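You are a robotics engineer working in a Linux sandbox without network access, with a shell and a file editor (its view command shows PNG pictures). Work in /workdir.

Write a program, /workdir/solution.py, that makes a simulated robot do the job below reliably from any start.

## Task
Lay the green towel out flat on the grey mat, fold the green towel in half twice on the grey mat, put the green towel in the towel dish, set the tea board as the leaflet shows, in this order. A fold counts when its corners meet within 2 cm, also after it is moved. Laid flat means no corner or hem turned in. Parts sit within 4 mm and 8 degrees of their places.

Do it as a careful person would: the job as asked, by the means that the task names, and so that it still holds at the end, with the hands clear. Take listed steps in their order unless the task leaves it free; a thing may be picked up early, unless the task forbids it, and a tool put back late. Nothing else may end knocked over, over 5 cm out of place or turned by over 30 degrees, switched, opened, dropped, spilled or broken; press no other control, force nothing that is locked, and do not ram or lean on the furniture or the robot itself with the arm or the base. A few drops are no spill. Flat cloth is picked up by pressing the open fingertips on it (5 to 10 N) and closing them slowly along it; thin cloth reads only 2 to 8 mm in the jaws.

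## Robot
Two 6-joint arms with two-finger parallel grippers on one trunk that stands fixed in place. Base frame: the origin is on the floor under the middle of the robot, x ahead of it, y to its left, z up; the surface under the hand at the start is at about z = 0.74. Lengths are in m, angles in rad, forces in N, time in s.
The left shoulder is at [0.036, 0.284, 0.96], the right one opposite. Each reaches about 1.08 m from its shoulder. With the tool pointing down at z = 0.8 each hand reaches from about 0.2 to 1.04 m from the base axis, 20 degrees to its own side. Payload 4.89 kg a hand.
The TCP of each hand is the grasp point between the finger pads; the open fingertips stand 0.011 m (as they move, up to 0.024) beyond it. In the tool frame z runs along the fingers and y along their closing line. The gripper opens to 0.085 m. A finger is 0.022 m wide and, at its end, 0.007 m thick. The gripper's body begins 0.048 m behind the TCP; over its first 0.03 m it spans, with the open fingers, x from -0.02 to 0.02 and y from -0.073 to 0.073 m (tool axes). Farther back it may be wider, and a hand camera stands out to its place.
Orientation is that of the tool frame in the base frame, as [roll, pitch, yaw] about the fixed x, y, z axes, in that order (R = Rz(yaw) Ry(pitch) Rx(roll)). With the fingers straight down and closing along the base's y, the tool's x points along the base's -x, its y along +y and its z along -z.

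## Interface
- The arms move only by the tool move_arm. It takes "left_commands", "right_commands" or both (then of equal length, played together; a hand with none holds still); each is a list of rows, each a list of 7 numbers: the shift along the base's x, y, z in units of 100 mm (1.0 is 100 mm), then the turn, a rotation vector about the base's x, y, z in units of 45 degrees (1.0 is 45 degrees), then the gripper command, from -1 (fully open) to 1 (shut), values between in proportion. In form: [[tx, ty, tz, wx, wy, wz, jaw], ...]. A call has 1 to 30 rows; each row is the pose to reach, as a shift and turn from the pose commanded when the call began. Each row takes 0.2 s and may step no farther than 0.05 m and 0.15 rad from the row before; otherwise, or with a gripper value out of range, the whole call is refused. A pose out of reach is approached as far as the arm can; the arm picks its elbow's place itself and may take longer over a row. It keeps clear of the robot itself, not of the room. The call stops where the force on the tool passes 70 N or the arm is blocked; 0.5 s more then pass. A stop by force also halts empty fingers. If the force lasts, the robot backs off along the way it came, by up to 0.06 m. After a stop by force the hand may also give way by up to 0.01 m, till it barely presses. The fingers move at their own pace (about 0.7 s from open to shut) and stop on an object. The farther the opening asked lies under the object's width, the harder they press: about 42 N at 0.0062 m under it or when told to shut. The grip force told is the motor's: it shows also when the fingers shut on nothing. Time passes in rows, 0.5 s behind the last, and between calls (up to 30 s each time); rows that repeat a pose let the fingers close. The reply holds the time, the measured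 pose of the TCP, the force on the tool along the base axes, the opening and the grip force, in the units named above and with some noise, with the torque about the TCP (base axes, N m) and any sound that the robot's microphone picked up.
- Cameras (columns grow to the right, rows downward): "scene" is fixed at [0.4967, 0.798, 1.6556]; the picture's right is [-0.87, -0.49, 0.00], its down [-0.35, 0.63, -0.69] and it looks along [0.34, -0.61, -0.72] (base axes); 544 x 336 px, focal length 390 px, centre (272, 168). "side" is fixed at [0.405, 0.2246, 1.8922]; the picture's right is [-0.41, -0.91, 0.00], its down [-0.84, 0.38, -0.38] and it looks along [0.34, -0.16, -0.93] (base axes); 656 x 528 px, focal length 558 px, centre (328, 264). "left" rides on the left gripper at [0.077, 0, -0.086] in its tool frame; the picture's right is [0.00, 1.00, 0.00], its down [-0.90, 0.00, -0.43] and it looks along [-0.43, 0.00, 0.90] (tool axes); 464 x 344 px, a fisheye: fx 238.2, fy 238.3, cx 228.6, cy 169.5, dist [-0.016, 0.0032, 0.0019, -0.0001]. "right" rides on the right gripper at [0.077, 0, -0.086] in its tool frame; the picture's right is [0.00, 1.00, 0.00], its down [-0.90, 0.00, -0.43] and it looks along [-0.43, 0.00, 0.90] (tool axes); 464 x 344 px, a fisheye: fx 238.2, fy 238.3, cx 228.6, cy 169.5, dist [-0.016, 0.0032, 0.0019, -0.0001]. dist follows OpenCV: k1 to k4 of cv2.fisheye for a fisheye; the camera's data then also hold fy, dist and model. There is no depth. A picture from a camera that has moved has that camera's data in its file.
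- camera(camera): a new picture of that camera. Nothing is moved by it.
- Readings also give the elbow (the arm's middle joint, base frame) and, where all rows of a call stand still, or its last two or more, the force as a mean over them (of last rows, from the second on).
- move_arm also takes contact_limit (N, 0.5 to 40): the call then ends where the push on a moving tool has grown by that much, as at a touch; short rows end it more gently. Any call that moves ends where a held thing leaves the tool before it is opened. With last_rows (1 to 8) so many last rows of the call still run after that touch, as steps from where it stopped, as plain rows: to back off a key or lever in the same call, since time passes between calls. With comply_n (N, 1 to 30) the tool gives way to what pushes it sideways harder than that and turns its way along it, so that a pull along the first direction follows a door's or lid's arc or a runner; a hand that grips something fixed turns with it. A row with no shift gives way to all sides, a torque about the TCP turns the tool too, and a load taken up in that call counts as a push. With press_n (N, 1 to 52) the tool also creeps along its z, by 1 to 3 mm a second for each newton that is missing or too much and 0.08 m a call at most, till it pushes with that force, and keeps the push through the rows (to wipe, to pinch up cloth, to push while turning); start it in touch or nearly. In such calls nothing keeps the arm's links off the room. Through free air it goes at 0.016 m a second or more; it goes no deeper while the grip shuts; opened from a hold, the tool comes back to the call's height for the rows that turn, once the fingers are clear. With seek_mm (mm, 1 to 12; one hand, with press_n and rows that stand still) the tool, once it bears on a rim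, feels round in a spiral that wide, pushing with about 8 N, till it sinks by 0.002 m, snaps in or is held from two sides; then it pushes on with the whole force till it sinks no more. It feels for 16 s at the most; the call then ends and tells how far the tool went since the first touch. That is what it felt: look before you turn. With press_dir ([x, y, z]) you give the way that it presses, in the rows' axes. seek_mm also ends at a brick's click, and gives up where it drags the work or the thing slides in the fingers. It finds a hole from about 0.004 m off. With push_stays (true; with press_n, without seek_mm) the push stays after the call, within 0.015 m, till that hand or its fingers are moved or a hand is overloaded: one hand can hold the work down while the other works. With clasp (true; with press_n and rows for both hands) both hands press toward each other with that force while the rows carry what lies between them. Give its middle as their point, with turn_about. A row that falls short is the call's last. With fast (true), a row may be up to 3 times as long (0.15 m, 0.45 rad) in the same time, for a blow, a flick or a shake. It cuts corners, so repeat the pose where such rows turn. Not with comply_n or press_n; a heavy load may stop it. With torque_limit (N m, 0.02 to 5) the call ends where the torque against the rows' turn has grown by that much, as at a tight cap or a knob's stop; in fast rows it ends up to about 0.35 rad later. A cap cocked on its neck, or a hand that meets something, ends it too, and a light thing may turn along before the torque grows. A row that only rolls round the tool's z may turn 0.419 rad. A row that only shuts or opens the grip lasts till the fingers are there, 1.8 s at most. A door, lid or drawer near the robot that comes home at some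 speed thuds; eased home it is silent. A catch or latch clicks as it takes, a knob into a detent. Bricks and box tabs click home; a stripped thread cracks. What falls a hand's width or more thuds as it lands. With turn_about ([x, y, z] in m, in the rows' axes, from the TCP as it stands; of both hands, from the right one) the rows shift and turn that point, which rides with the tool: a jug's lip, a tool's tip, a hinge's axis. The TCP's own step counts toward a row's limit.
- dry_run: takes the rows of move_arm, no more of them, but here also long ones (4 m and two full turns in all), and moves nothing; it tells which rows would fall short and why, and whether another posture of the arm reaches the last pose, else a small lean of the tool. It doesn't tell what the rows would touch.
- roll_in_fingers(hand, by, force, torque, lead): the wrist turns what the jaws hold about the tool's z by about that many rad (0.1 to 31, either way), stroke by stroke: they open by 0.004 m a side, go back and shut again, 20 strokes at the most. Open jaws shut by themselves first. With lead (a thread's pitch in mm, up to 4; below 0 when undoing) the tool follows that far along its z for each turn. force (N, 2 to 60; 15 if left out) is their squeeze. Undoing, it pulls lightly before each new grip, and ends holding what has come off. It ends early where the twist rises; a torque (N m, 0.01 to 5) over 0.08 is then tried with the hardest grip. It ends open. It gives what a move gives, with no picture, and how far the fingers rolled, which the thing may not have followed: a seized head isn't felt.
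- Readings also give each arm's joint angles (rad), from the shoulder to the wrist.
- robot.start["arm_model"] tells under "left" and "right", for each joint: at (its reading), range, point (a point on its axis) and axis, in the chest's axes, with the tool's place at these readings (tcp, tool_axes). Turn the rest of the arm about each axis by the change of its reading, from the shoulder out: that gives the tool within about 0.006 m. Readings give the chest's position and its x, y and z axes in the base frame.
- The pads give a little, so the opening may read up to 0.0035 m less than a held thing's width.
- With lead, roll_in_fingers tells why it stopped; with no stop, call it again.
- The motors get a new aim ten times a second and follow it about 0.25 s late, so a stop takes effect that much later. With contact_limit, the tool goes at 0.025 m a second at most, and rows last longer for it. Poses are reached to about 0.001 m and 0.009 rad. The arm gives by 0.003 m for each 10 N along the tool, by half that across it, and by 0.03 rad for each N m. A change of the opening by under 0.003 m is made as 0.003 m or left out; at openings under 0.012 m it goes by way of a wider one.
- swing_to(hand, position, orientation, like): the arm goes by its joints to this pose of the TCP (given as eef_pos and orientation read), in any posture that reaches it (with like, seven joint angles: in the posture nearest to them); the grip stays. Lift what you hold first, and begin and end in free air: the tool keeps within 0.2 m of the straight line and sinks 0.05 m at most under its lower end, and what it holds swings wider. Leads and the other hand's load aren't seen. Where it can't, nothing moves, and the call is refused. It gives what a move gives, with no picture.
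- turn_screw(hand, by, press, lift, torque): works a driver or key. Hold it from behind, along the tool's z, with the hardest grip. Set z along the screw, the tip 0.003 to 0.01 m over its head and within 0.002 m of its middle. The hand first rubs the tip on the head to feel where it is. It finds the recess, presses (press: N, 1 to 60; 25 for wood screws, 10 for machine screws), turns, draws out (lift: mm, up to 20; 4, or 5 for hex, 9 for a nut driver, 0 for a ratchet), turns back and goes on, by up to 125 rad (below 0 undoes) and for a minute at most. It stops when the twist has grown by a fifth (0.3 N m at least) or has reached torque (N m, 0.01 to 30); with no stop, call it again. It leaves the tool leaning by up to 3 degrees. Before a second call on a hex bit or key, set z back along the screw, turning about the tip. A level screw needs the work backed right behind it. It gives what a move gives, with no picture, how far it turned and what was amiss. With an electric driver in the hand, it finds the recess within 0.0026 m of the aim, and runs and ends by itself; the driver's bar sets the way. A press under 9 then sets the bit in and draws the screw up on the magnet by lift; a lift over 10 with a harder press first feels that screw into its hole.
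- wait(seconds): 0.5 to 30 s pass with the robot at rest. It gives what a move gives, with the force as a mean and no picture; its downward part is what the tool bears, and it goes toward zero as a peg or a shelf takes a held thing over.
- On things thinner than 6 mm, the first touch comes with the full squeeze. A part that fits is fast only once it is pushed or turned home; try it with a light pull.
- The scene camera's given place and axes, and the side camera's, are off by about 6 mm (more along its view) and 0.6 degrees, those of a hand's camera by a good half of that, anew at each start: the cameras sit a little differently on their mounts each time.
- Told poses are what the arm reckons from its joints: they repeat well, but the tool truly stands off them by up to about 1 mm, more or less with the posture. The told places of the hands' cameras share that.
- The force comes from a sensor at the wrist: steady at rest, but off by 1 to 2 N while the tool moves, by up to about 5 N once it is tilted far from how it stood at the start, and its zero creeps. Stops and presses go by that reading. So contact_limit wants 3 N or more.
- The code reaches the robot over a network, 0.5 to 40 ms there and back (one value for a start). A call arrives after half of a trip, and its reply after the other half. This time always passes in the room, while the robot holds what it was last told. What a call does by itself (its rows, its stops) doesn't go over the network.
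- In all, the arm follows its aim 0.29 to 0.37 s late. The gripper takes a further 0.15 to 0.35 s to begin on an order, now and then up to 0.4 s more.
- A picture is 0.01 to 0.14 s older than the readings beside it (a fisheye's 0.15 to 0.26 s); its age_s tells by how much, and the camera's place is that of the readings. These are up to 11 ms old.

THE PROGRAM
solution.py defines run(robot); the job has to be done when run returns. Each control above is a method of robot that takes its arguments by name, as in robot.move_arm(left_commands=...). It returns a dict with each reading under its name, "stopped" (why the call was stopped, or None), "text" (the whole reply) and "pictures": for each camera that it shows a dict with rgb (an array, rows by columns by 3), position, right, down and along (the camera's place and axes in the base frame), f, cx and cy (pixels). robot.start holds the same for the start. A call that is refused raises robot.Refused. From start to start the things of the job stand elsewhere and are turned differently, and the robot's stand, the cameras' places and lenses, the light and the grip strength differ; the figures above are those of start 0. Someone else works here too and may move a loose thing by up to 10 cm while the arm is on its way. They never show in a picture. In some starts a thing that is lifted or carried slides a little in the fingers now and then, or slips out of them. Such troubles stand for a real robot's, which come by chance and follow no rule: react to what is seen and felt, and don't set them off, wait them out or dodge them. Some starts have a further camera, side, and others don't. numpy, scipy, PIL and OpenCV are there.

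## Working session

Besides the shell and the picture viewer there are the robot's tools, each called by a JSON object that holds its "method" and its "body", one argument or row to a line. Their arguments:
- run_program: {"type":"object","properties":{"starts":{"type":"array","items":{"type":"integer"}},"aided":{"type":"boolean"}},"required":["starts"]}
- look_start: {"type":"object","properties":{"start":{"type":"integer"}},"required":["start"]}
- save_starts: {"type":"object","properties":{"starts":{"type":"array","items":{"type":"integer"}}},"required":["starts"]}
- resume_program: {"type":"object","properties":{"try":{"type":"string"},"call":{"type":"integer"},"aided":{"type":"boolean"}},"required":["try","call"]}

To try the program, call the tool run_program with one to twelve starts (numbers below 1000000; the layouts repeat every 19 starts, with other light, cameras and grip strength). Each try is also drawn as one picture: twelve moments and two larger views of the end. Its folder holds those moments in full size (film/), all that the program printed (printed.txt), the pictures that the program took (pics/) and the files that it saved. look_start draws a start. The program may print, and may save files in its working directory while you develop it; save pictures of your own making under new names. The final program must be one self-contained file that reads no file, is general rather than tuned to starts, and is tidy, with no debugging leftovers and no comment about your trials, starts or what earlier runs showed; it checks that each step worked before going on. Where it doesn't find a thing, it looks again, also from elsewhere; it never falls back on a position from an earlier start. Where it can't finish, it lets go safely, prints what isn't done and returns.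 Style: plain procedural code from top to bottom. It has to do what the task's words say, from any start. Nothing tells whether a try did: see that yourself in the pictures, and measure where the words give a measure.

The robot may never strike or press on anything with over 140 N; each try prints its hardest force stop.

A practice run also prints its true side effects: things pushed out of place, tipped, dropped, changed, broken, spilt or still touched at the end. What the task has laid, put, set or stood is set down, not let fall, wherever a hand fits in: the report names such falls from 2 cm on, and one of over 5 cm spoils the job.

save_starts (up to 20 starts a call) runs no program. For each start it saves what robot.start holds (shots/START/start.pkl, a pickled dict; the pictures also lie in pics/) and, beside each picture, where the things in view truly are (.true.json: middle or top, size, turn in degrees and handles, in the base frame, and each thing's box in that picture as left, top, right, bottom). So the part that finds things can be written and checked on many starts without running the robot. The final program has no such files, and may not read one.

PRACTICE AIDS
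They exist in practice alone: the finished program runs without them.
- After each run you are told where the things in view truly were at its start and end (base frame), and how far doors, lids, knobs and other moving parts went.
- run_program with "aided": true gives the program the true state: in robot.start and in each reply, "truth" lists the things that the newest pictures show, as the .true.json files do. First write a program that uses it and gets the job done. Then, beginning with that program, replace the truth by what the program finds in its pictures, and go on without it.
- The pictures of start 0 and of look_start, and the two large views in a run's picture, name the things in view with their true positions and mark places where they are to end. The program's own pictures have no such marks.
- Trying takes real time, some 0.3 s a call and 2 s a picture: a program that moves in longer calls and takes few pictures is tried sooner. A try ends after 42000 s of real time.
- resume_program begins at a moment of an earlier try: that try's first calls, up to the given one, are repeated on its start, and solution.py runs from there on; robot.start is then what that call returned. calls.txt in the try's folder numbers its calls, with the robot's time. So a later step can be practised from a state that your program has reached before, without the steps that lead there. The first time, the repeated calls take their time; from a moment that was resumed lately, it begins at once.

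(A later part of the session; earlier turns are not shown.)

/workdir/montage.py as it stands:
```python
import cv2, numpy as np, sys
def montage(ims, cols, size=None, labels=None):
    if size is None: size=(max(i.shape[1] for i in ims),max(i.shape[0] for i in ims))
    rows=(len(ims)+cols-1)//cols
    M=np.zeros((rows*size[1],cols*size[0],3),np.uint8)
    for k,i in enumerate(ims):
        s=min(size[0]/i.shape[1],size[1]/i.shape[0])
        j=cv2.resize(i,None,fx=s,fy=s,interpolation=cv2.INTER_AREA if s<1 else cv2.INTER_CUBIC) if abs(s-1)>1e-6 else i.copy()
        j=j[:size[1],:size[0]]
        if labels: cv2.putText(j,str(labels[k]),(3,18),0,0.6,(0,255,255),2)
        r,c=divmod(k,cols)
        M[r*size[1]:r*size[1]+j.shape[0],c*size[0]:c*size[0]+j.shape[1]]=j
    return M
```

View /workdir/v/a.png

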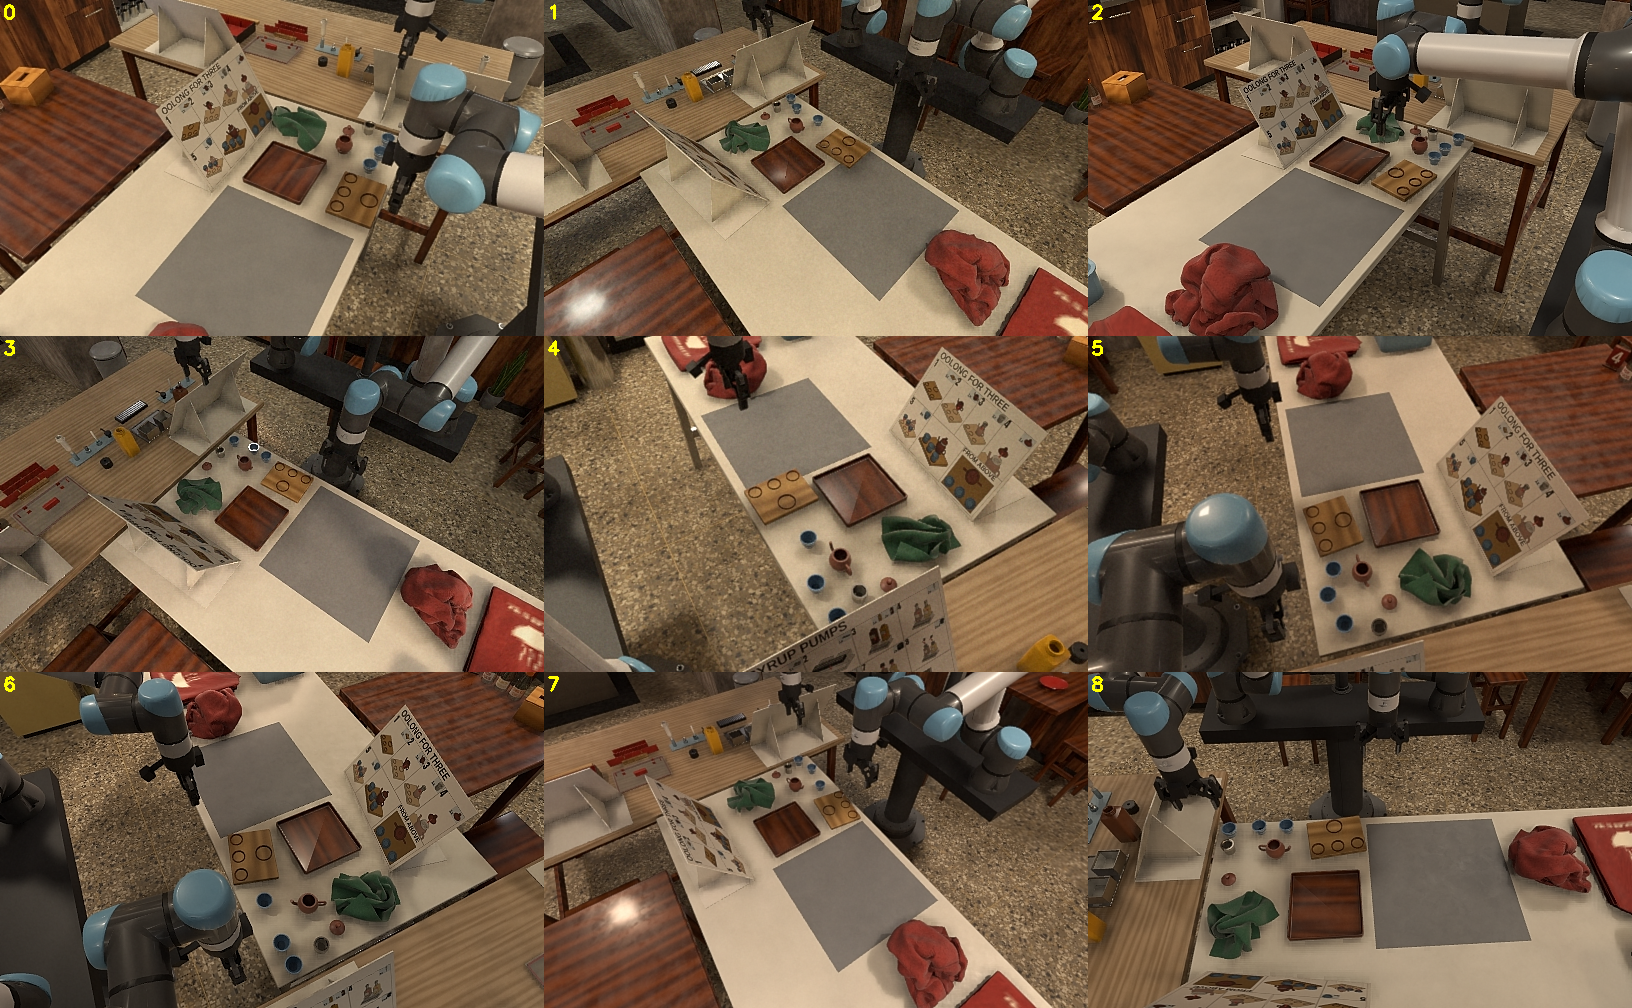

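View /workdir/v/b.png

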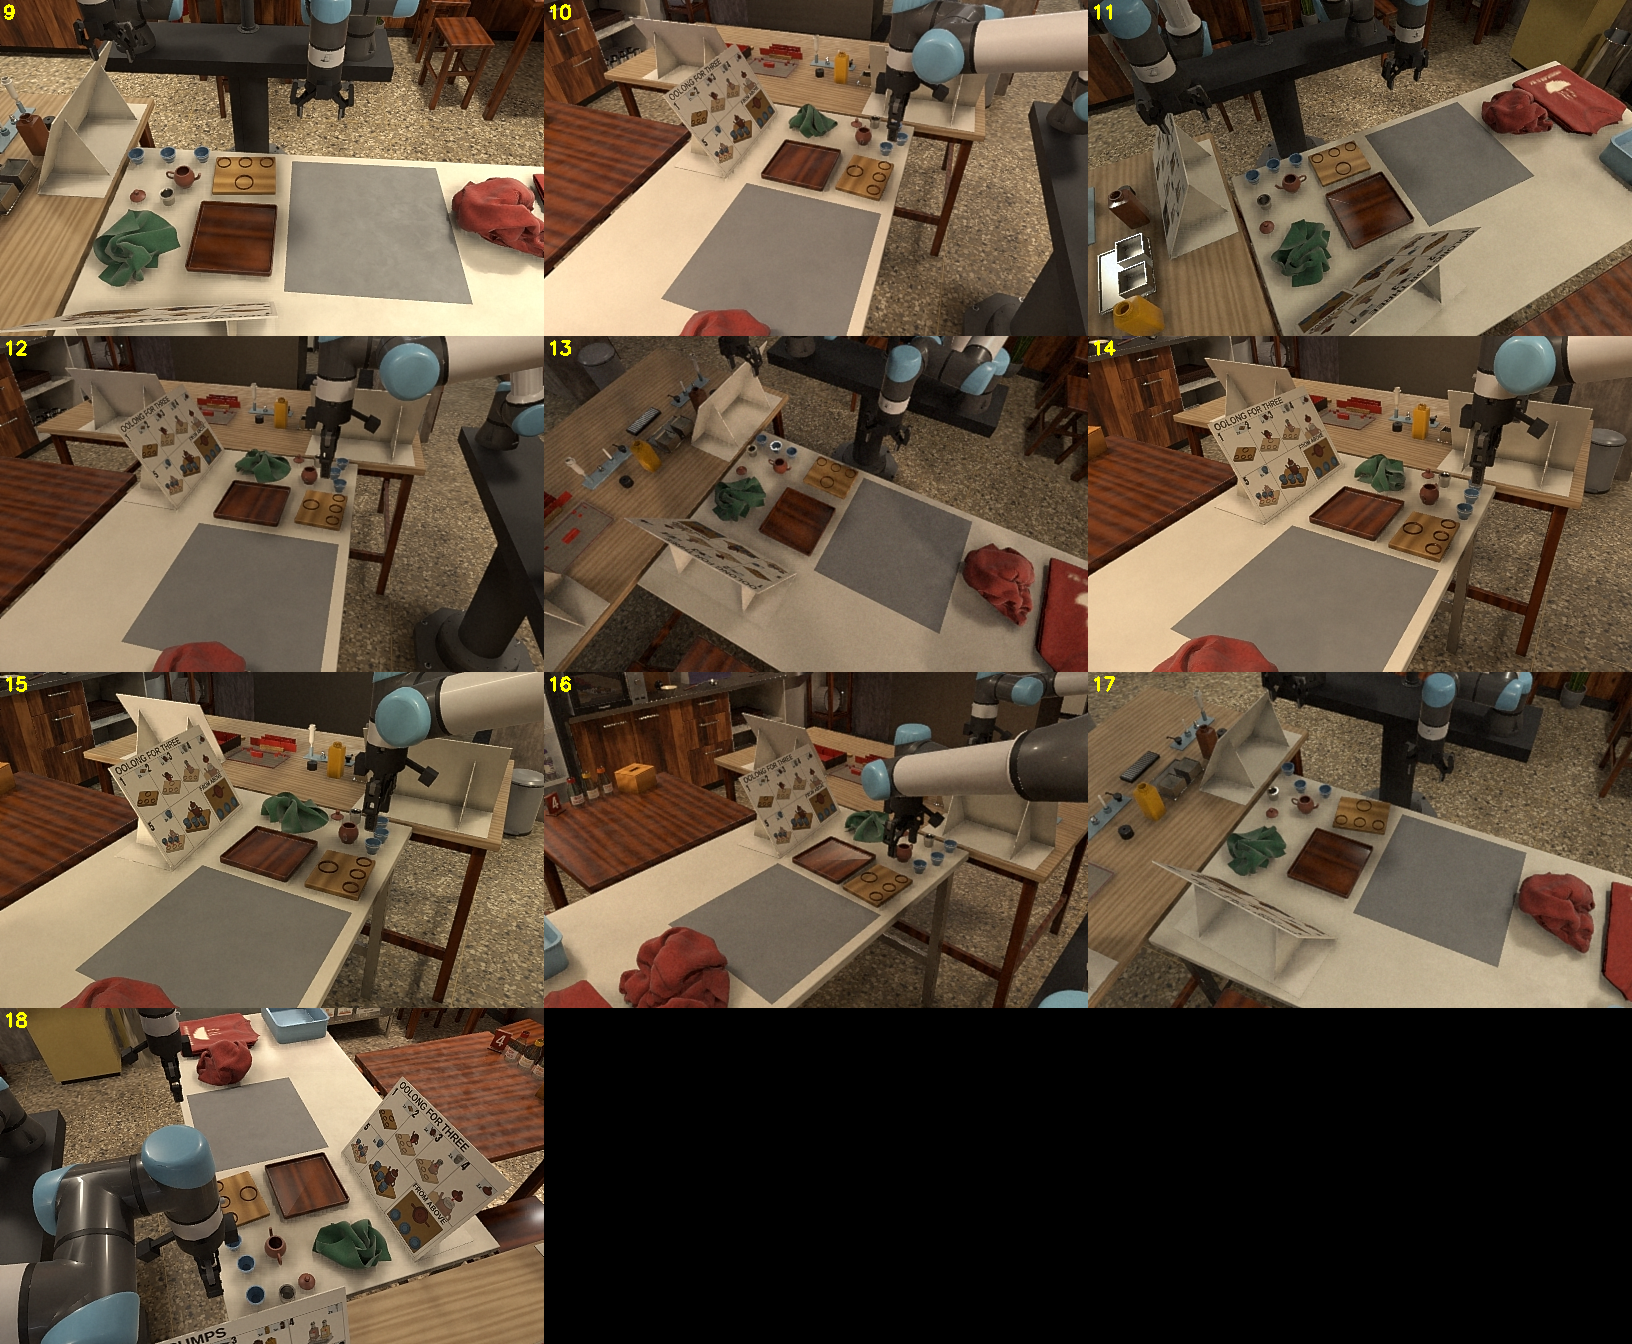

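```bash
cd /workdir; sed -n 118,260p v/layouts.txt | grep -v "tasting cup"; python3 -c "
from montage import *
ims=[cv2.imread(f'shots/{i}/pics/000_side.png') for i in range(1,13)]
cv2.imwrite(f'v/a.png',montage(ims,4,size=(492,396),labels=list(range(1,13))))
"
```

```text
    green towel (0.951, -0.22, 0.761)   0.22 0.81
    grey mat (0.81, 0.37, 0.741) [0.42, 0.42] -90.0  
    tea board (0.676, 0.023, 0.75) [0.176, 0.138, 0.021] -94.0  
    tea strainer (0.711, -0.275, 0.759) [0.041, 0.041, 0.039] -11.0  
    teapot lid (0.777, -0.262, 0.756) [0.043, 0.043, 0.032] 84.0  
    towel dish (0.885, 0.027, 0.744) [0.194, 0.194] -90.0  
    towel dish (0.885, 0.027, 0.75) [0.205, 0.205, 0.02] -90.0  
== 11 [0.6646, 0.2584, 0.9921] [0.628, -0.3542, 1.0498] [-0.0003, 0.0, 0.96] [('scene', (336, 544), [1.37, -0.25, 1.64], 336.5), ('side', (528, 656), [0.54, -0.05, 1.89], 591.8)]
    clay teapot (0.704, -0.154, 0.766) [0.106, 0.059, 0.052] 91.0  
    green towel (0.939, -0.206, 0.759)   0.24 0.799
    grey mat (0.81, 0.37, 0.741) [0.42, 0.42] -90.0  
    tea board (0.679, 0.022, 0.75) [0.176, 0.138, 0.021] -91.0  
    tea strainer (0.732, -0.251, 0.759) [0.041, 0.041, 0.039] 156.0  
    teapot lid (0.808, -0.271, 0.756) [0.043, 0.043, 0.032] -81.0  
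    towel dish (0.885, 0.027, 0.744) [0.194, 0.194] -90.0  
    towel dish (0.885, 0.027, 0.75) [0.205, 0.205, 0.02] -90.0  
== 12 [0.6473, 0.3349, 1.0328] [0.6817, -0.2135, 1.0224] [0.0002, -0.0, 0.9599] [('scene', (336, 544), [0.59, 1.07, 1.42], 368.2), ('side', (528, 656), [0.53, 0.32, 1.88], 535.2)]
    clay teapot (0.733, -0.051, 0.766) [0.106, 0.059, 0.052] -96.0  
    green towel (0.932, -0.106, 0.761)   0.3 0.803
    grey mat (0.81, 0.47, 0.741) [0.42, 0.42] -90.0  
    tea board (0.666, 0.113, 0.75) [0.176, 0.138, 0.021] -93.0  
    tea strainer (0.716, -0.174, 0.759) [0.041, 0.041, 0.039] 15.0  
    teapot lid (0.794, -0.188, 0.756) [0.043, 0.043, 0.032] -88.0  
    towel dish (0.885, 0.127, 0.744) [0.194, 0.194] -90.0  
    towel dish (0.885, 0.127, 0.75) [0.205, 0.205, 0.02] -90.0  
== 13 [0.6341, 0.1996, 0.9931] [0.6153, -0.3104, 1.0707] [0.0, -0.0, 0.96] [('scene', (336, 544), [1.31, 0.32, 1.72], 309.1), ('side', (528, 656), [0.48, 0.29, 1.88], 536.6)]
    clay teapot (0.718, -0.145, 0.766) [0.106, 0.059, 0.052] -89.0  
    green towel (0.919, -0.218, 0.76)   0.26 0.803
    grey mat (0.81, 0.37, 0.741) [0.42, 0.42] -90.0  
    tea board (0.661, 0.048, 0.75) [0.176, 0.138, 0.021] -90.0  
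    tea strainer (0.703, -0.285, 0.759) [0.041, 0.041, 0.039] 113.0  
    teapot lid (0.796, -0.277, 0.756) [0.043, 0.043, 0.032] -92.0  
    towel dish (0.885, 0.027, 0.744) [0.194, 0.194] -90.0  
    towel dish (0.885, 0.027, 0.75) [0.205, 0.205, 0.02] -90.0  
== 14 [0.5341, 0.1707, 1.0236] [0.5354, -0.2641, 1.0045] [-0.0001, 0.0001, 0.9599] [('scene', (336, 544), [0.41, 0.94, 1.39], 426.8), ('side', (528, 656), [0.6, 0.26, 1.89], 566.2)]
    clay teapot (0.729, -0.132, 0.766) [0.106, 0.059, 0.052] -97.0  
    green towel (0.929, -0.216, 0.761)   0.26 0.805
    grey mat (0.81, 0.37, 0.741) [0.42, 0.42] -90.0  
    tea board (0.675, 0.047, 0.75) [0.176, 0.138, 0.021] -90.0  
    tea strainer (0.72, -0.251, 0.759) [0.041, 0.041, 0.039] 19.0  
    teapot lid (0.786, -0.284, 0.756) [0.043, 0.043, 0.032] -87.0  
    towel dish (0.885, 0.027, 0.744) [0.194, 0.194] -90.0  
== 15 [0.5735, 0.1539, 0.9938] [0.6094, -0.2768, 1.0783] [0.0, -0.0001, 0.96] [('scene', (336, 544), [0.4, 0.93, 1.38], 437.9), ('side', (528, 656), [0.41, 0.13, 1.84], 569.6)]
    clay teapot (0.72, -0.148, 0.766) [0.106, 0.059, 0.052] -86.0  
    green towel (0.943, -0.213, 0.761)   0.32 0.806
    grey mat (0.81, 0.37, 0.741) [0.42, 0.42] -90.0  
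    tea board (0.674, 0.031, 0.75) [0.176, 0.138, 0.021] -87.0  
    tea strainer (0.739, -0.268, 0.759) [0.041, 0.041, 0.039] -2.0  
    teapot lid (0.797, -0.265, 0.756) [0.043, 0.043, 0.032] -90.0  
    towel dish (0.885, 0.027, 0.744) [0.194, 0.194] -90.0  
    towel dish (0.885, 0.027, 0.75) [0.205, 0.205, 0.02] -90.0  
== 16 [0.5489, 0.114, 0.9872] [0.6191, -0.4227, 1.0433] [0.0, 0.0, 0.96] [('scene', (336, 544), [0.03, 1.0, 1.57], 461.6), ('side', (528, 656), [0.56, -0.12, 1.9], 576.4)]
    clay teapot (0.716, -0.183, 0.766) [0.106, 0.059, 0.052] -94.0  
    green towel (0.944, -0.288, 0.76)   0.29 0.803
    grey mat (0.81, 0.32, 0.741) [0.42, 0.42] -90.0  
    tea board (0.688, 0.002, 0.75) [0.176, 0.138, 0.021] -93.0  
    tea strainer (0.699, -0.319, 0.759) [0.041, 0.041, 0.039] -74.0  
    teapot lid (0.81, -0.329, 0.756) [0.043, 0.043, 0.032] -80.0  
    towel dish (0.885, -0.023, 0.744) [0.194, 0.194] -90.0  
    towel dish (0.885, -0.023, 0.75) [0.205, 0.205, 0.02] -90.0  
== 17 [0.6543, 0.2783, 0.9941] [0.604, -0.1897, 1.0798] [-0.0001, -0.0, 0.9599] [('scene', (336, 544), [1.63, 0.49, 1.9], 461.6), ('side', (528, 656), [0.64, 0.28, 1.9], 563.2)]
    clay teapot (0.715, -0.099, 0.766) [0.106, 0.059, 0.052] -86.0  
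    green towel (0.95, -0.163, 0.761)   0.25 0.806
    grey mat (0.81, 0.42, 0.741) [0.42, 0.42] -90.0  
    tea board (0.666, 0.088, 0.75) [0.176, 0.138, 0.021] 103.0  
    tea strainer (0.709, -0.228, 0.759) [0.041, 0.041, 0.039] -94.0  
    teapot lid (0.779, -0.194, 0.756) [0.043, 0.043, 0.032] -94.0  
    towel dish (0.885, 0.077, 0.744) [0.194, 0.194] -90.0  
    towel dish (0.885, 0.077, 0.75) [0.205, 0.205, 0.02] -90.0  
== 18 [0.5749, 0.1757, 1.0679] [0.5643, -0.2948, 1.0235] [-0.0, 0.0001, 0.96] [('scene', (336, 544), [0.58, -0.59, 1.6], 354.6), ('side', (528, 656), [0.82, 0.12, 1.92], 430.3)]
    clay teapot (0.728, -0.163, 0.766) [0.106, 0.059, 0.052] -91.0  
    green towel (0.938, -0.21, 0.76)   0.24 0.802
    grey mat (0.81, 0.37, 0.741) [0.42, 0.42] -90.0  
    tea board (0.672, 0.031, 0.75) [0.176, 0.138, 0.021] -83.0  
    tea strainer (0.718, -0.29, 0.759) [0.041, 0.041, 0.039] 177.0  
    teapot lid (0.778, -0.267, 0.756) [0.043, 0.043, 0.032] -91.0  
    towel dish (0.885, 0.027, 0.744) [0.194, 0.194] -90.0  
```

View /workdir/v/a.png

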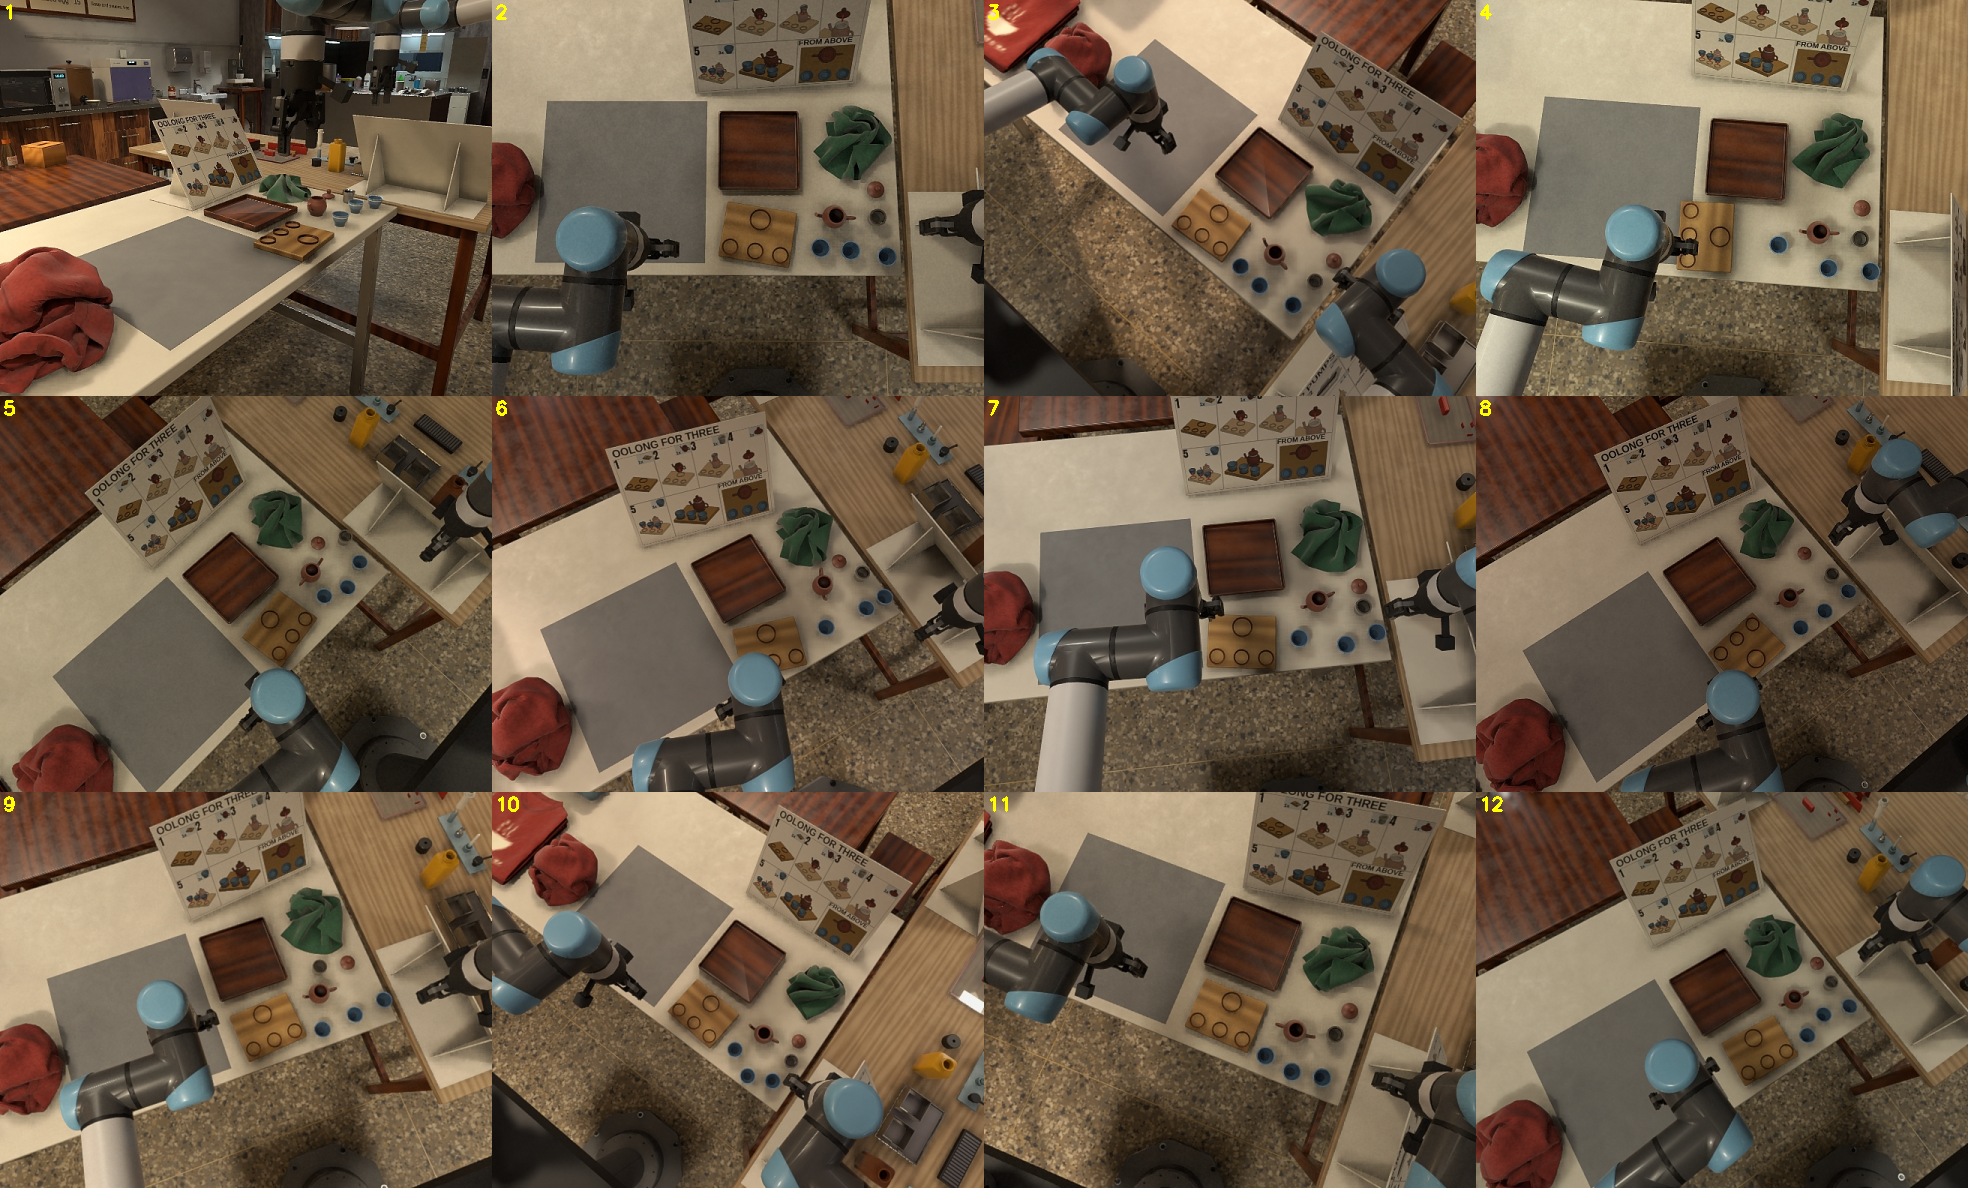

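```bash
mkdir -p /workdir/dev && cd /workdir && cat > dev/lib.py <<'E'
import numpy as np
import cv2
from scipy.spatial.transform import Rotation as Rot

HANDS = ("left", "right")
DOWN = np.diag([-1.0, 1.0, -1.0])
S = {}


def unit(v):
    v = np.asarray(v, float)
    return v / (np.linalg.norm(v) + 1e-12)


def turn(axis, angle):
    return Rot.from_rotvec(unit(axis) * angle).as_matrix()


def tool(yaw=0.0, lean=0.0, toward=0.0):
    """Fingers down, turned by yaw, then leaned so that they point toward that heading."""
    return turn([np.sin(toward), -np.cos(toward), 0], lean) @ turn([0, 0, 1], yaw) @ DOWN


def begin(robot):
    S.update(robot=robot, now=robot.start, jaw={})
    for h in HANDS:
        w = robot.start[h + "_gripper_width"]
        S["jaw"][h] = 0.0 if w < 0.015 else w


def pose(h):
    r = S["now"]
    return np.array(r[h + "_eef_pos"]), Rot.from_euler("xyz", r[h + "_orientation"]).as_matrix()


def note(r):
    S["now"] = r
    return r


def rows_for(h, path):
    p0, R0 = pose(h)
    return [[*((p - p0) / 0.1), *(Rot.from_matrix(R @ R0.T).as_rotvec() / (np.pi / 4)),
             float(np.clip(1 - 2 * w / 0.085, -1, 1))] for p, R, w in path]


def move(left=None, right=None, step=0.04, spin=0.13, hold=0, **opts):
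    """Each hand gets a list of waypoints (p, R, opening); None entries keep the last."""
    goals = {h: g for h, g in (("left", left), ("right", right)) if g is not None}
    goals = {h: (g if isinstance(g, list) else [g]) for h, g in goals.items()}
    last = {h: (*pose(h), S["jaw"][h]) for h in goals}
    paths = {h: [] for h in goals}
    for k in range(max(map(len, goals.values()))):
        nxt, n = {}, 1
        for h, g in goals.items():
            w = tuple(g[min(k, len(g) - 1)]) + (None,) * 3
            nxt[h] = tuple(last[h][i] if w[i] is None else w[i] for i in range(3))
            n = max(n, np.linalg.norm(nxt[h][0] - last[h][0]) / step,
                    Rot.from_matrix(nxt[h][1] @ last[h][1].T).magnitude() / spin)
        n = int(np.ceil(n))
        for h in goals:
            (a, A, u), (b, B, v) = last[h], nxt[h]
            rv = Rot.from_matrix(B @ A.T).as_rotvec()
            paths[h] += [(a + (np.asarray(b) - a) * t, Rot.from_rotvec(rv * t).as_matrix() @ A, u + (v - u) * t)
                         for t in np.arange(1, n + 1) / n]
            last[h] = (np.asarray(b, float), B, v)
    for h in goals:
        paths[h] += [paths[h][-1]] * hold
    total = len(paths[h])
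    for i in range(0, total, 30):
        r = note(S["robot"].move_arm(**{h + "_commands": rows_for(h, paths[h][i:i + 30]) for h in goals}, **opts))
        for h in goals:
            S["jaw"][h] = paths[h][i:i + 30][-1][2]
        if r["stopped"]:
            break
    return r


def go(h, *way, **opts):
    return move(**{h: list(way)}, **opts)


def shot(cam):
    return S["robot"].camera(camera=cam)["pictures"][cam]


def axes(pic):
    return np.array([pic["right"], pic["down"], pic["along"]], float)


def project(pic, P):
    q = (np.asarray(P, float) - pic["position"]) @ axes(pic).T
    if "dist" not in pic:
        return q[..., :2] / np.maximum(q[..., 2:], 1e-6) * pic["f"] + [pic["cx"], pic["cy"]]
    r = np.hypot(q[..., 0], q[..., 1]) + 1e-12
    t = np.arctan2(r, q[..., 2])
    d = t * (1 + sum(k * t ** (2 * i + 2) for i, k in enumerate(pic["dist"]))) / r
    return q[..., :2] * d[..., None] * [pic["f"], pic["fy"]] + [pic["cx"], pic["cy"]]


def rays(pic, uv):
    m = (np.asarray(uv, float) - [pic["cx"], pic["cy"]]) / [pic["f"], pic.get("fy", pic["f"])]
    if "dist" not in pic:
        q = np.concatenate([m, np.ones_like(m[..., :1])], -1)
    else:
        d = np.linalg.norm(m, axis=-1, keepdims=True) + 1e-12
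        t = d
        for _ in range(5):
            t = d / (1 + sum(k * t ** (2 * i + 2) for i, k in enumerate(pic["dist"])))
        q = np.concatenate([m / d * np.sin(t), np.cos(t)], -1)
    q = q @ axes(pic)
    return q / np.linalg.norm(q, axis=-1, keepdims=True)


def on_plane(pic, uv, z):
    d = rays(pic, uv)
    return pic["position"] + d * ((z - pic["position"][2]) / d[..., 2:])
E
cat > dev/dbg.py <<'E'

import pickle as _pk, time as _time
_N = [0]
def keep(name, obj):
    _N[0] += 1
    _pk.dump(obj, open(f"k{_N[0]:03d}_{name}.pkl", "wb"))

def truth(name, r=None):
    r = r or S["now"]
    t = r.get("truth")
    if isinstance(t, dict): t = t.get("things", t)
    return [x for x in (t or []) if x["name"] == name]

def snap(cam, name=""):
    r = S["robot"].camera(camera=cam)
    p = dict(r["pictures"][cam]); p["truth"] = r.get("truth"); p["tcp"] = {h: pose(h) for h in HANDS}
    keep(cam + "_" + name, p)
    t = truth("green towel", r)
    if t: print("   towel", name, "open", t[0].get("lies_open"), "own", t[0].get("own_corners"), "top", t[0].get("top_z"))
    S["last_truth"] = r
    return p

def say(tag, r=None):
    r = r or S["now"]
    print(tag, "t=%.1f" % r["time_s"], "wall=%.0f" % (_time.time() - _T0), "stop:", r["stopped"], *[f"| {h[0]} {r[h+'_eef_pos']} F{r[h+'_wrist_force']} w={r[h+'_gripper_width']}" for h in HANDS])
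_T0 = _time.time()
E
cat > dev/e1.py <<'E'

def run(robot):
    begin(robot)
    print(type(robot.start.get("truth")), str(robot.start.get("truth"))[:300])
    c = np.array(truth("green towel")[0]["centre"])
    R = tool(0.2, 0.25, 0.2)
    r = go("right", (np.array([0.75, -0.25, 1.08]), R), (np.array([c[0]-0.03, c[1], 0.92]), R))
    print(r["text"]); print(list(r.keys()), list(r["pictures"].keys()))
    say("above")
    snap("right", "above")
    r = go("right", (np.array([c[0]-0.02, c[1], 0.80]), R, 0.06))
    r = go("right", (np.array([c[0]-0.01, c[1], 0.755]), R, 0.06), contact_limit=5)
    print(r["text"])
    say("touch")
    r = go("right", (None, None, 0.0), hold=4)
    say("shut")
    p, _ = pose("right")
    r = go("right", (p + [-0.08, 0, 0.40], R))
    say("lifted")
    snap("scene", "lifted"); snap("side", "lifted")
    r = go("right", (np.array([0.72, 0.1, 1.15]), tool(0.6)))
    say("moved")
    snap("scene", "moved"); snap("right", "moved")
    Rl = tool(-1.0, 1.1, -1.0)
    r = go("left", (np.array([0.58, 0.32, 1.0]), Rl))
    say("left look")
    snap("left", "hang"); snap("scene", "hang")
E
cat > mk.sh <<'E'
#!/bin/bash
cd /workdir; cat dev/lib.py dev/dbg.py "$@" > solution.py; python3 -m py_compile solution.py
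E
chmod +x mk.sh; ./mk.sh dev/e1.py
```

```text
(no output)
```

{"method": "run_program", "body": {
  "starts": [0],
  "aided": true
}}

```text
start 0: the program ran to its end; ended at 19 s after 14 calls; force stops 0; side effects: tea cloth is still touched; picture: runs/002_start0/film.png
truly, at the start (base frame, m): green towel middle [0.973, -0.197, 0.758], its own corners [[0.983, -0.15, 0.741], [1.053, -0.249, 0.766], [0.984, -0.303, 0.741], [0.864, -0.089, 0.741]], 32% lying open; grey mat top [0.81, 0.37, 0.741], turned -90.0 degrees; towel dish top [0.885, 0.027, 0.744], turned -90.0 degrees; tea board middle [0.643, 0.024, 0.75], turned 92.0 degrees; clay teapot middle [0.761, -0.162, 0.766], turned -94.0 degrees; tea strainer middle [0.716, -0.289, 0.759], turned -172.0 degrees; teapot lid middle [0.779, -0.257, 0.756], turned -94.0 degrees; tasting cup middle [0.653, -0.111, 0.757], turned 87.0 degrees; tasting cup middle [0.642, -0.185, 0.757], turned -84.0 degrees; tasting cup middle [0.64, -0.26, 0.757], turned -64.0 degrees; leaflet middle [0.57, -0.447, 0.873], turned 0.0 degrees; brown sugar jar middle [0.605, -0.605, 0.807], turned 0.0 degrees; syrup stand middle [0.77, -0.65, 0.764], turned 0.0 degrees; pump collar middle [0.495, -0.63, 0.755], turned 0.0 degrees; honey jar middle [0.935, -0.605, 0.807], turned 0.0 degrees
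truly, at the end (base frame, m): green towel middle [0.771, 0.025, 1.086], its own corners [[0.8, 0.086, 0.995], [0.772, 0.012, 0.991], [0.76, -0.022, 1.016], [0.715, 0.018, 1.001]], 13% lying open; grey mat top [0.81, 0.37, 0.741], turned -90.0 degrees; towel dish top [0.885, 0.027, 0.744], turned -90.0 degrees; tea board middle [0.643, 0.024, 0.75], turned 92.0 degrees; clay teapot middle [0.761, -0.162, 0.766], turned -94.0 degrees; tea strainer middle [0.716, -0.289, 0.759], turned -172.0 degrees; teapot lid middle [0.779, -0.257, 0.756], turned -94.0 degrees; tasting cup middle [0.653, -0.111, 0.757], turned 87.0 degrees; tasting cup middle [0.642, -0.185, 0.757], turned -84.0 degrees; tasting cup middle [0.64, -0.26, 0.757], turned -64.0 degrees; towel dish middle [0.885, 0.027, 0.75], turned -90.0 degrees
_joint angles: [0.176, 0.052, 0.0, 1.838, 1.888, 1.571, 0.175]
left_elbow: [0.08, 0.4091, 1.384]
right_eef_pos: [0.9587, -0.2005, 0.7633]
right_orientation: [-3.14, 0.239, -2.948]
right_wrist_force: [0.2, 0.2, 2.3]
right_torque: [-0.02, -0.05, 0.02]
right_gripper_width: 0.0605
right_finger_force: 0.1
right_joint angles: [0.089, 1.194, 0.0, 0.749, 2.18, 1.548, -0.103]
right_elbow: [0.4531, -0.378, 1.1171]
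right joints allow a turn about the tool's z of: [3.142, -2.967]
the right forearm leant on something, up to 48 N
chest position: [-0.0001, -0.0, 0.9601]
chest axes: [[1.0, 0.0, 0.0], [0.0, 1.0, 0.0], [0.0, 0.0, 1.0]]
hardest press of base, trunk or arm so far: 54 N
stopped in row 2 (right hand): the force on the tool changed by as much as was asked; the commanded pose now lies on the row's line, as far along as the tool got
touch t=6.9 wall=13 stop: stopped in row 2 (right hand): the force on the tool changed by as much as was asked; the commanded pose now lies on the row's line, as far along as the tool got | l [0.523, 0.2014, 1.0199] F[-0.1, 0.1, 0.4] w=0.0851 | r [0.9587, -0.2005, 0.7633] F[0.2, 0.2, 2.3] w=0.0605
shut t=10.4 wall=30 stop: None | l [0.5228, 0.2013, 1.02] F[0.1, 0.0, 0.4] w=0.0851 | r [0.9593, -0.2003, 0.7685] F[-0.2, -1.5, 9.1] w=0.0038
lifted t=13.4 wall=48 stop: None | l [0.523, 0.2013, 1.0199] F[-0.3, -0.2, 0.1] w=0.0851 | r [0.8781, -0.2, 1.1628] F[-0.4, 0.2, 0.4] w=0.0035
   towel lifted open 0.13 own [[0.942, -0.14, 1.016], [0.892, -0.205, 1.008], [0.882, -0.236, 1.026], [0.844, -0.175, 1.008]] top 1.18
   towel lifted open 0.13 own [[0.942, -0.14, 1.016], [0.892, -0.205, 1.008], [0.881, -0.235, 1.026], [0.843, -0.174, 1.009]] top 1.18
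moved t=15.8 wall=63 stop: None | l [0.523, 0.2014, 1.0198] F[0.1, 0.1, 0.6] w=0.0851 | r [0.7629, 0.0155, 1.1526] F[-0.5, 0.0, 0.1] w=0.0035
   towel moved open 0.13 own [[0.795, 0.091, 0.997], [0.769, 0.016, 0.991], [0.761, -0.023, 1.017], [0.714, 0.018, 1.001]] top 1.166
   towel moved open 0.13 own [[0.799, 0.09, 0.996], [0.772, 0.015, 0.99], [0.762, -0.024, 1.017], [0.716, 0.014, 1.0]] top 1.166
left look t=19.0 wall=85 stop: None | l [0.5805, 0.3199, 0.9998] F[2.2, -1.7, 2.7] w=0.0851 | r [0.763, 0.0157, 1.1523] F[0.3, -0.1, 0.6] w=0.0035
   towel hang open 0.13 own [[0.8, 0.087, 0.996], [0.771, 0.012, 0.991], [0.76, -0.022, 1.016], [0.715, 0.018, 1.001]] top 1.166
   towel hang open 0.13 own [[0.8, 0.087, 0.995], [0.772, 0.012, 0.991], [0.76, -0.022, 1.016], [0.715, 0.018, 1.001]] top 1.166
```

```bash
cd /workdir; ls -R runs/002_start0 | head -70; cat runs/002_start0/calls.txt | cut -c1-200; head -c 3500 runs/002_start0/printed.txt
```

```text
runs/002_start0:
calls.txt
film
film.png
k001_right_above.pkl
k002_scene_lifted.pkl
k003_side_lifted.pkl
k004_scene_moved.pkl
k005_right_moved.pkl
k006_left_hang.pkl
k007_scene_hang.pkl
pics
printed.txt
solution.py

runs/002_start0/film:
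00_0s.png
01_7s.png
02_7s.png
03_13s.png
04_13s.png
05_13s.png
06_13s.png
07_16s.png
08_16s.png
09_19s.png
10_19s.png
11_19s.png

runs/002_start0/pics:
000_left.json
000_left.png
000_right.json
000_right.png
000_scene.json
000_scene.png
000_side.json
000_side.png
002_right.json
002_right.png
009_scene.json
009_scene.png
010_side.json
010_side.png
012_scene.json
012_scene.png
013_right.json
013_right.png
015_left.json
015_left.png
016_scene.json
016_scene.png
1 2.9 s move_arm
2 2.9 s camera
3 4.4 s move_arm
4 6.9 s move_arm
5 10.4 s move_arm
6 13.4 s move_arm
7 13.5 s camera
8 13.5 s camera
9 15.8 s move_arm
10 15.8 s camera
11 15.8 s camera
12 19.0 s move_arm
13 19.1 s camera
14 19.1 s camera
<class 'list'> [{'name': 'green towel', 'centre': [0.973, -0.197, 0.758], 'corners': [[0.984, -0.303, 0.741], [1.07, -0.218, 0.743], [0.864, -0.089, 0.741], [0.863, -0.254, 0.745]], 'top_z': 0.798, 'own_corners': [[0.983, -0.15, 0.741], [1.053, -0.249, 0.766], [0.984, -0.303, 0.741], [0.864, -0.089, 0.741]], 'lies
time_s: 2.9
left_eef_pos: [0.5228, 0.2015, 1.0198]
left_orientation: [-3.141, -0.002, 3.14]
left_wrist_force: [0.0, 0.0, 0.6]
left_torque: [0.0, 0.01, 0.0]
left_gripper_width: 0.0851
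left_finger_force: 0.0
left_joint angles: [0.176, 0.052, 0.0, 1.838, 1.888, 1.571, 0.175]
left_elbow: [0.08, 0.4091, 1.384]
right_eef_pos: [0.9425, -0.1965, 0.9198]
right_orientation: [3.14, 0.249, -2.939]
right_wrist_force: [0.5, 0.4, 0.5]
right_torque: [-0.07, 0.04, 0.03]
right_gripper_width: 0.0851
right_finger_force: 0.1
right_joint angles: [0.093, 0.993, 0.0, 0.738, 1.979, 1.541, -0.108]
right_elbow: [0.4139, -0.38, 1.1921]
right joints allow a turn about the tool's z of: [3.142, -2.967]
chest position: [0.0002, 0.0, 0.9601]
chest axes: [[1.0, 0.0001, 0.0], [-0.0001, 1.0, 0.0], [0.0, 0.0, 1.0]]
['stopped', 'text', 'time_s', 'left_eef_pos', 'left_orientation', 'left_wrist_force', 'left_torque', 'left_gripper_width', 'left_finger_force', 'left_joint angles', 'left_elbow', 'right_eef_pos', 'right_orientation', 'right_wrist_force', 'right_torque', 'right_gripper_width', 'right_finger_force', 'right_joint angles', 'right_elbow', "right joints allow a turn about the tool's z of", 'chest position', 'chest axes', 'truth', 'pictures'] []
above t=2.9 wall=2 stop: None | l [0.5228, 0.2015, 1.0198] F[0.0, 0.0, 0.6] w=0.0851 | r [0.9425, -0.1965, 0.9198] F[0.5, 0.4, 0.5] w=0.0851
   towel above open 0.32 own [[0.983, -0.15, 0.741], [1.053, -0.249, 0.766], [0.984, -0.303, 0.741], [0.864, -0.089, 0.741]] top 0.798
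time_s: 6.9
left_eef_pos: [0.523, 0.2014, 1.0199]
left_orientation: [-3.141, -0.002, 3.14]
left_wrist_force: [-0.1, 0.1, 0.4]
left_torque: [0.0, 0.01, 0.0]
left_gripper_width: 0.0851
left_finger_force: 0.0
left_joint angles: [0.176, 0.052, 0.0, 1.838, 1.888, 1.571, 0.175]
left_elbow: [0.08, 0.4091, 1.384]
right_eef_pos: [0.9587, -0.2005, 0.7633]
right_orientation: [-3.14, 0.239, -2.948]
right_wrist_force: [0.2, 0.2, 2.3]
right_torque: [-0.02, -0.05, 0.02]
right_gripper_width: 0.0605
right_finger_force: 0.1
right_joint angles: [0.089, 1.194, 0.0, 0.749, 2.18, 1.548, -0.103]
right_elbow: [0.4531, -0.378, 1.1171]
right joints allow a turn about the tool's z of: [3.142, -2.967]
the right forearm leant on something, up to 48 N
chest position: [-0.0001, -0.0, 0.9601]
chest axes: [[1.0, 0.0, 0.0], [0.0, 1.0, 0.0], [0.0, 0.0, 1.0]]
hardest press of base, trunk or arm so far: 54 N
stopped in row 2 (right hand): the force on the tool changed by as much as was asked; the commanded pose now lies on the row's line, as far along as the tool got
touch t=6.9 wall=13 stop: stopped in row 2 (right hand): the force on the tool changed by as much as was asked; the commanded pose now lies on the row's line, as far along as the tool got | l [0.523, 0.2014, 1.0199] F[-0.1, 0.1, 0.4] w=0.0851 | r [0.9587, -0.2005, 0.7633] F[0.2, 0.2, 2.3] w=0.0605
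shut t=10.4 wall=30 stop: None | l [0.5228, 0.2013, 1.02] F[0.1, 0.0, 0.4] w=0.0851 | r [0.9593, -0.2003, 0.7685] F[-0.2, -1.5, 9.1] w=0.0038
lifted t=13.4 wall=48 stop: None | l [0.523, 0.2013, 1.0199] F[-0.3, -0.2, 0.1] w=0.0851 | r [0.8781, -0.2, 1.1628] F[-0.4, 0.2, 0.4] w=0.0035
   towel lifted open 0.13 own [[0.942, -0.14
```

View /workdir/runs/002_start0/film.png

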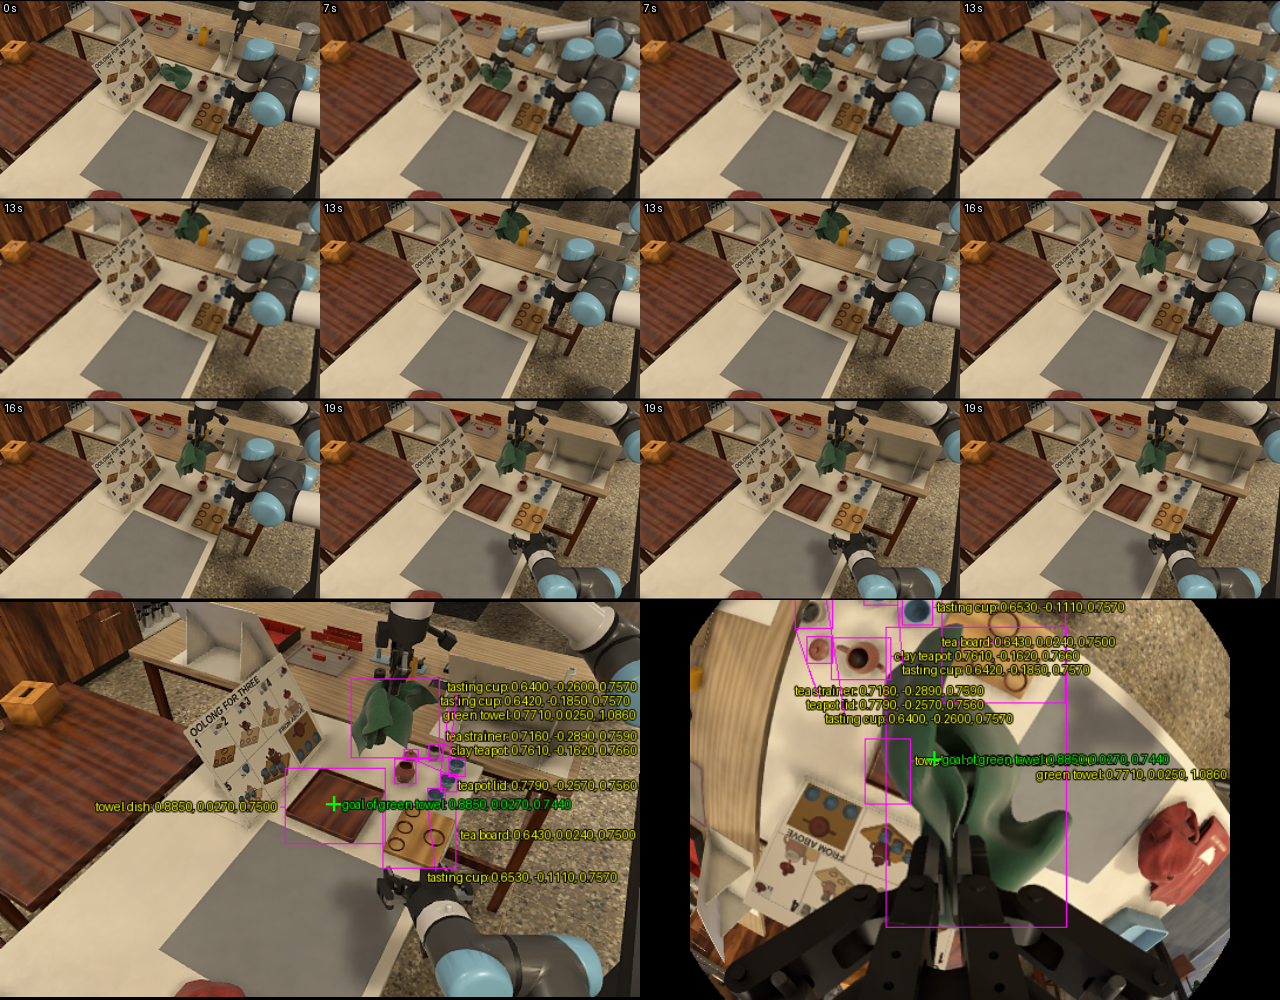

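```bash
cd /workdir; python3 -c "
from montage import *
d='runs/002_start0/pics/'
ims=[cv2.imread(d+f) for f in ('002_right.png','013_right.png','015_left.png','010_side.png')]
cv2.imwrite('v/a.png',montage(ims,2,size=(812,602)))
"
```

```text
(no output)
```

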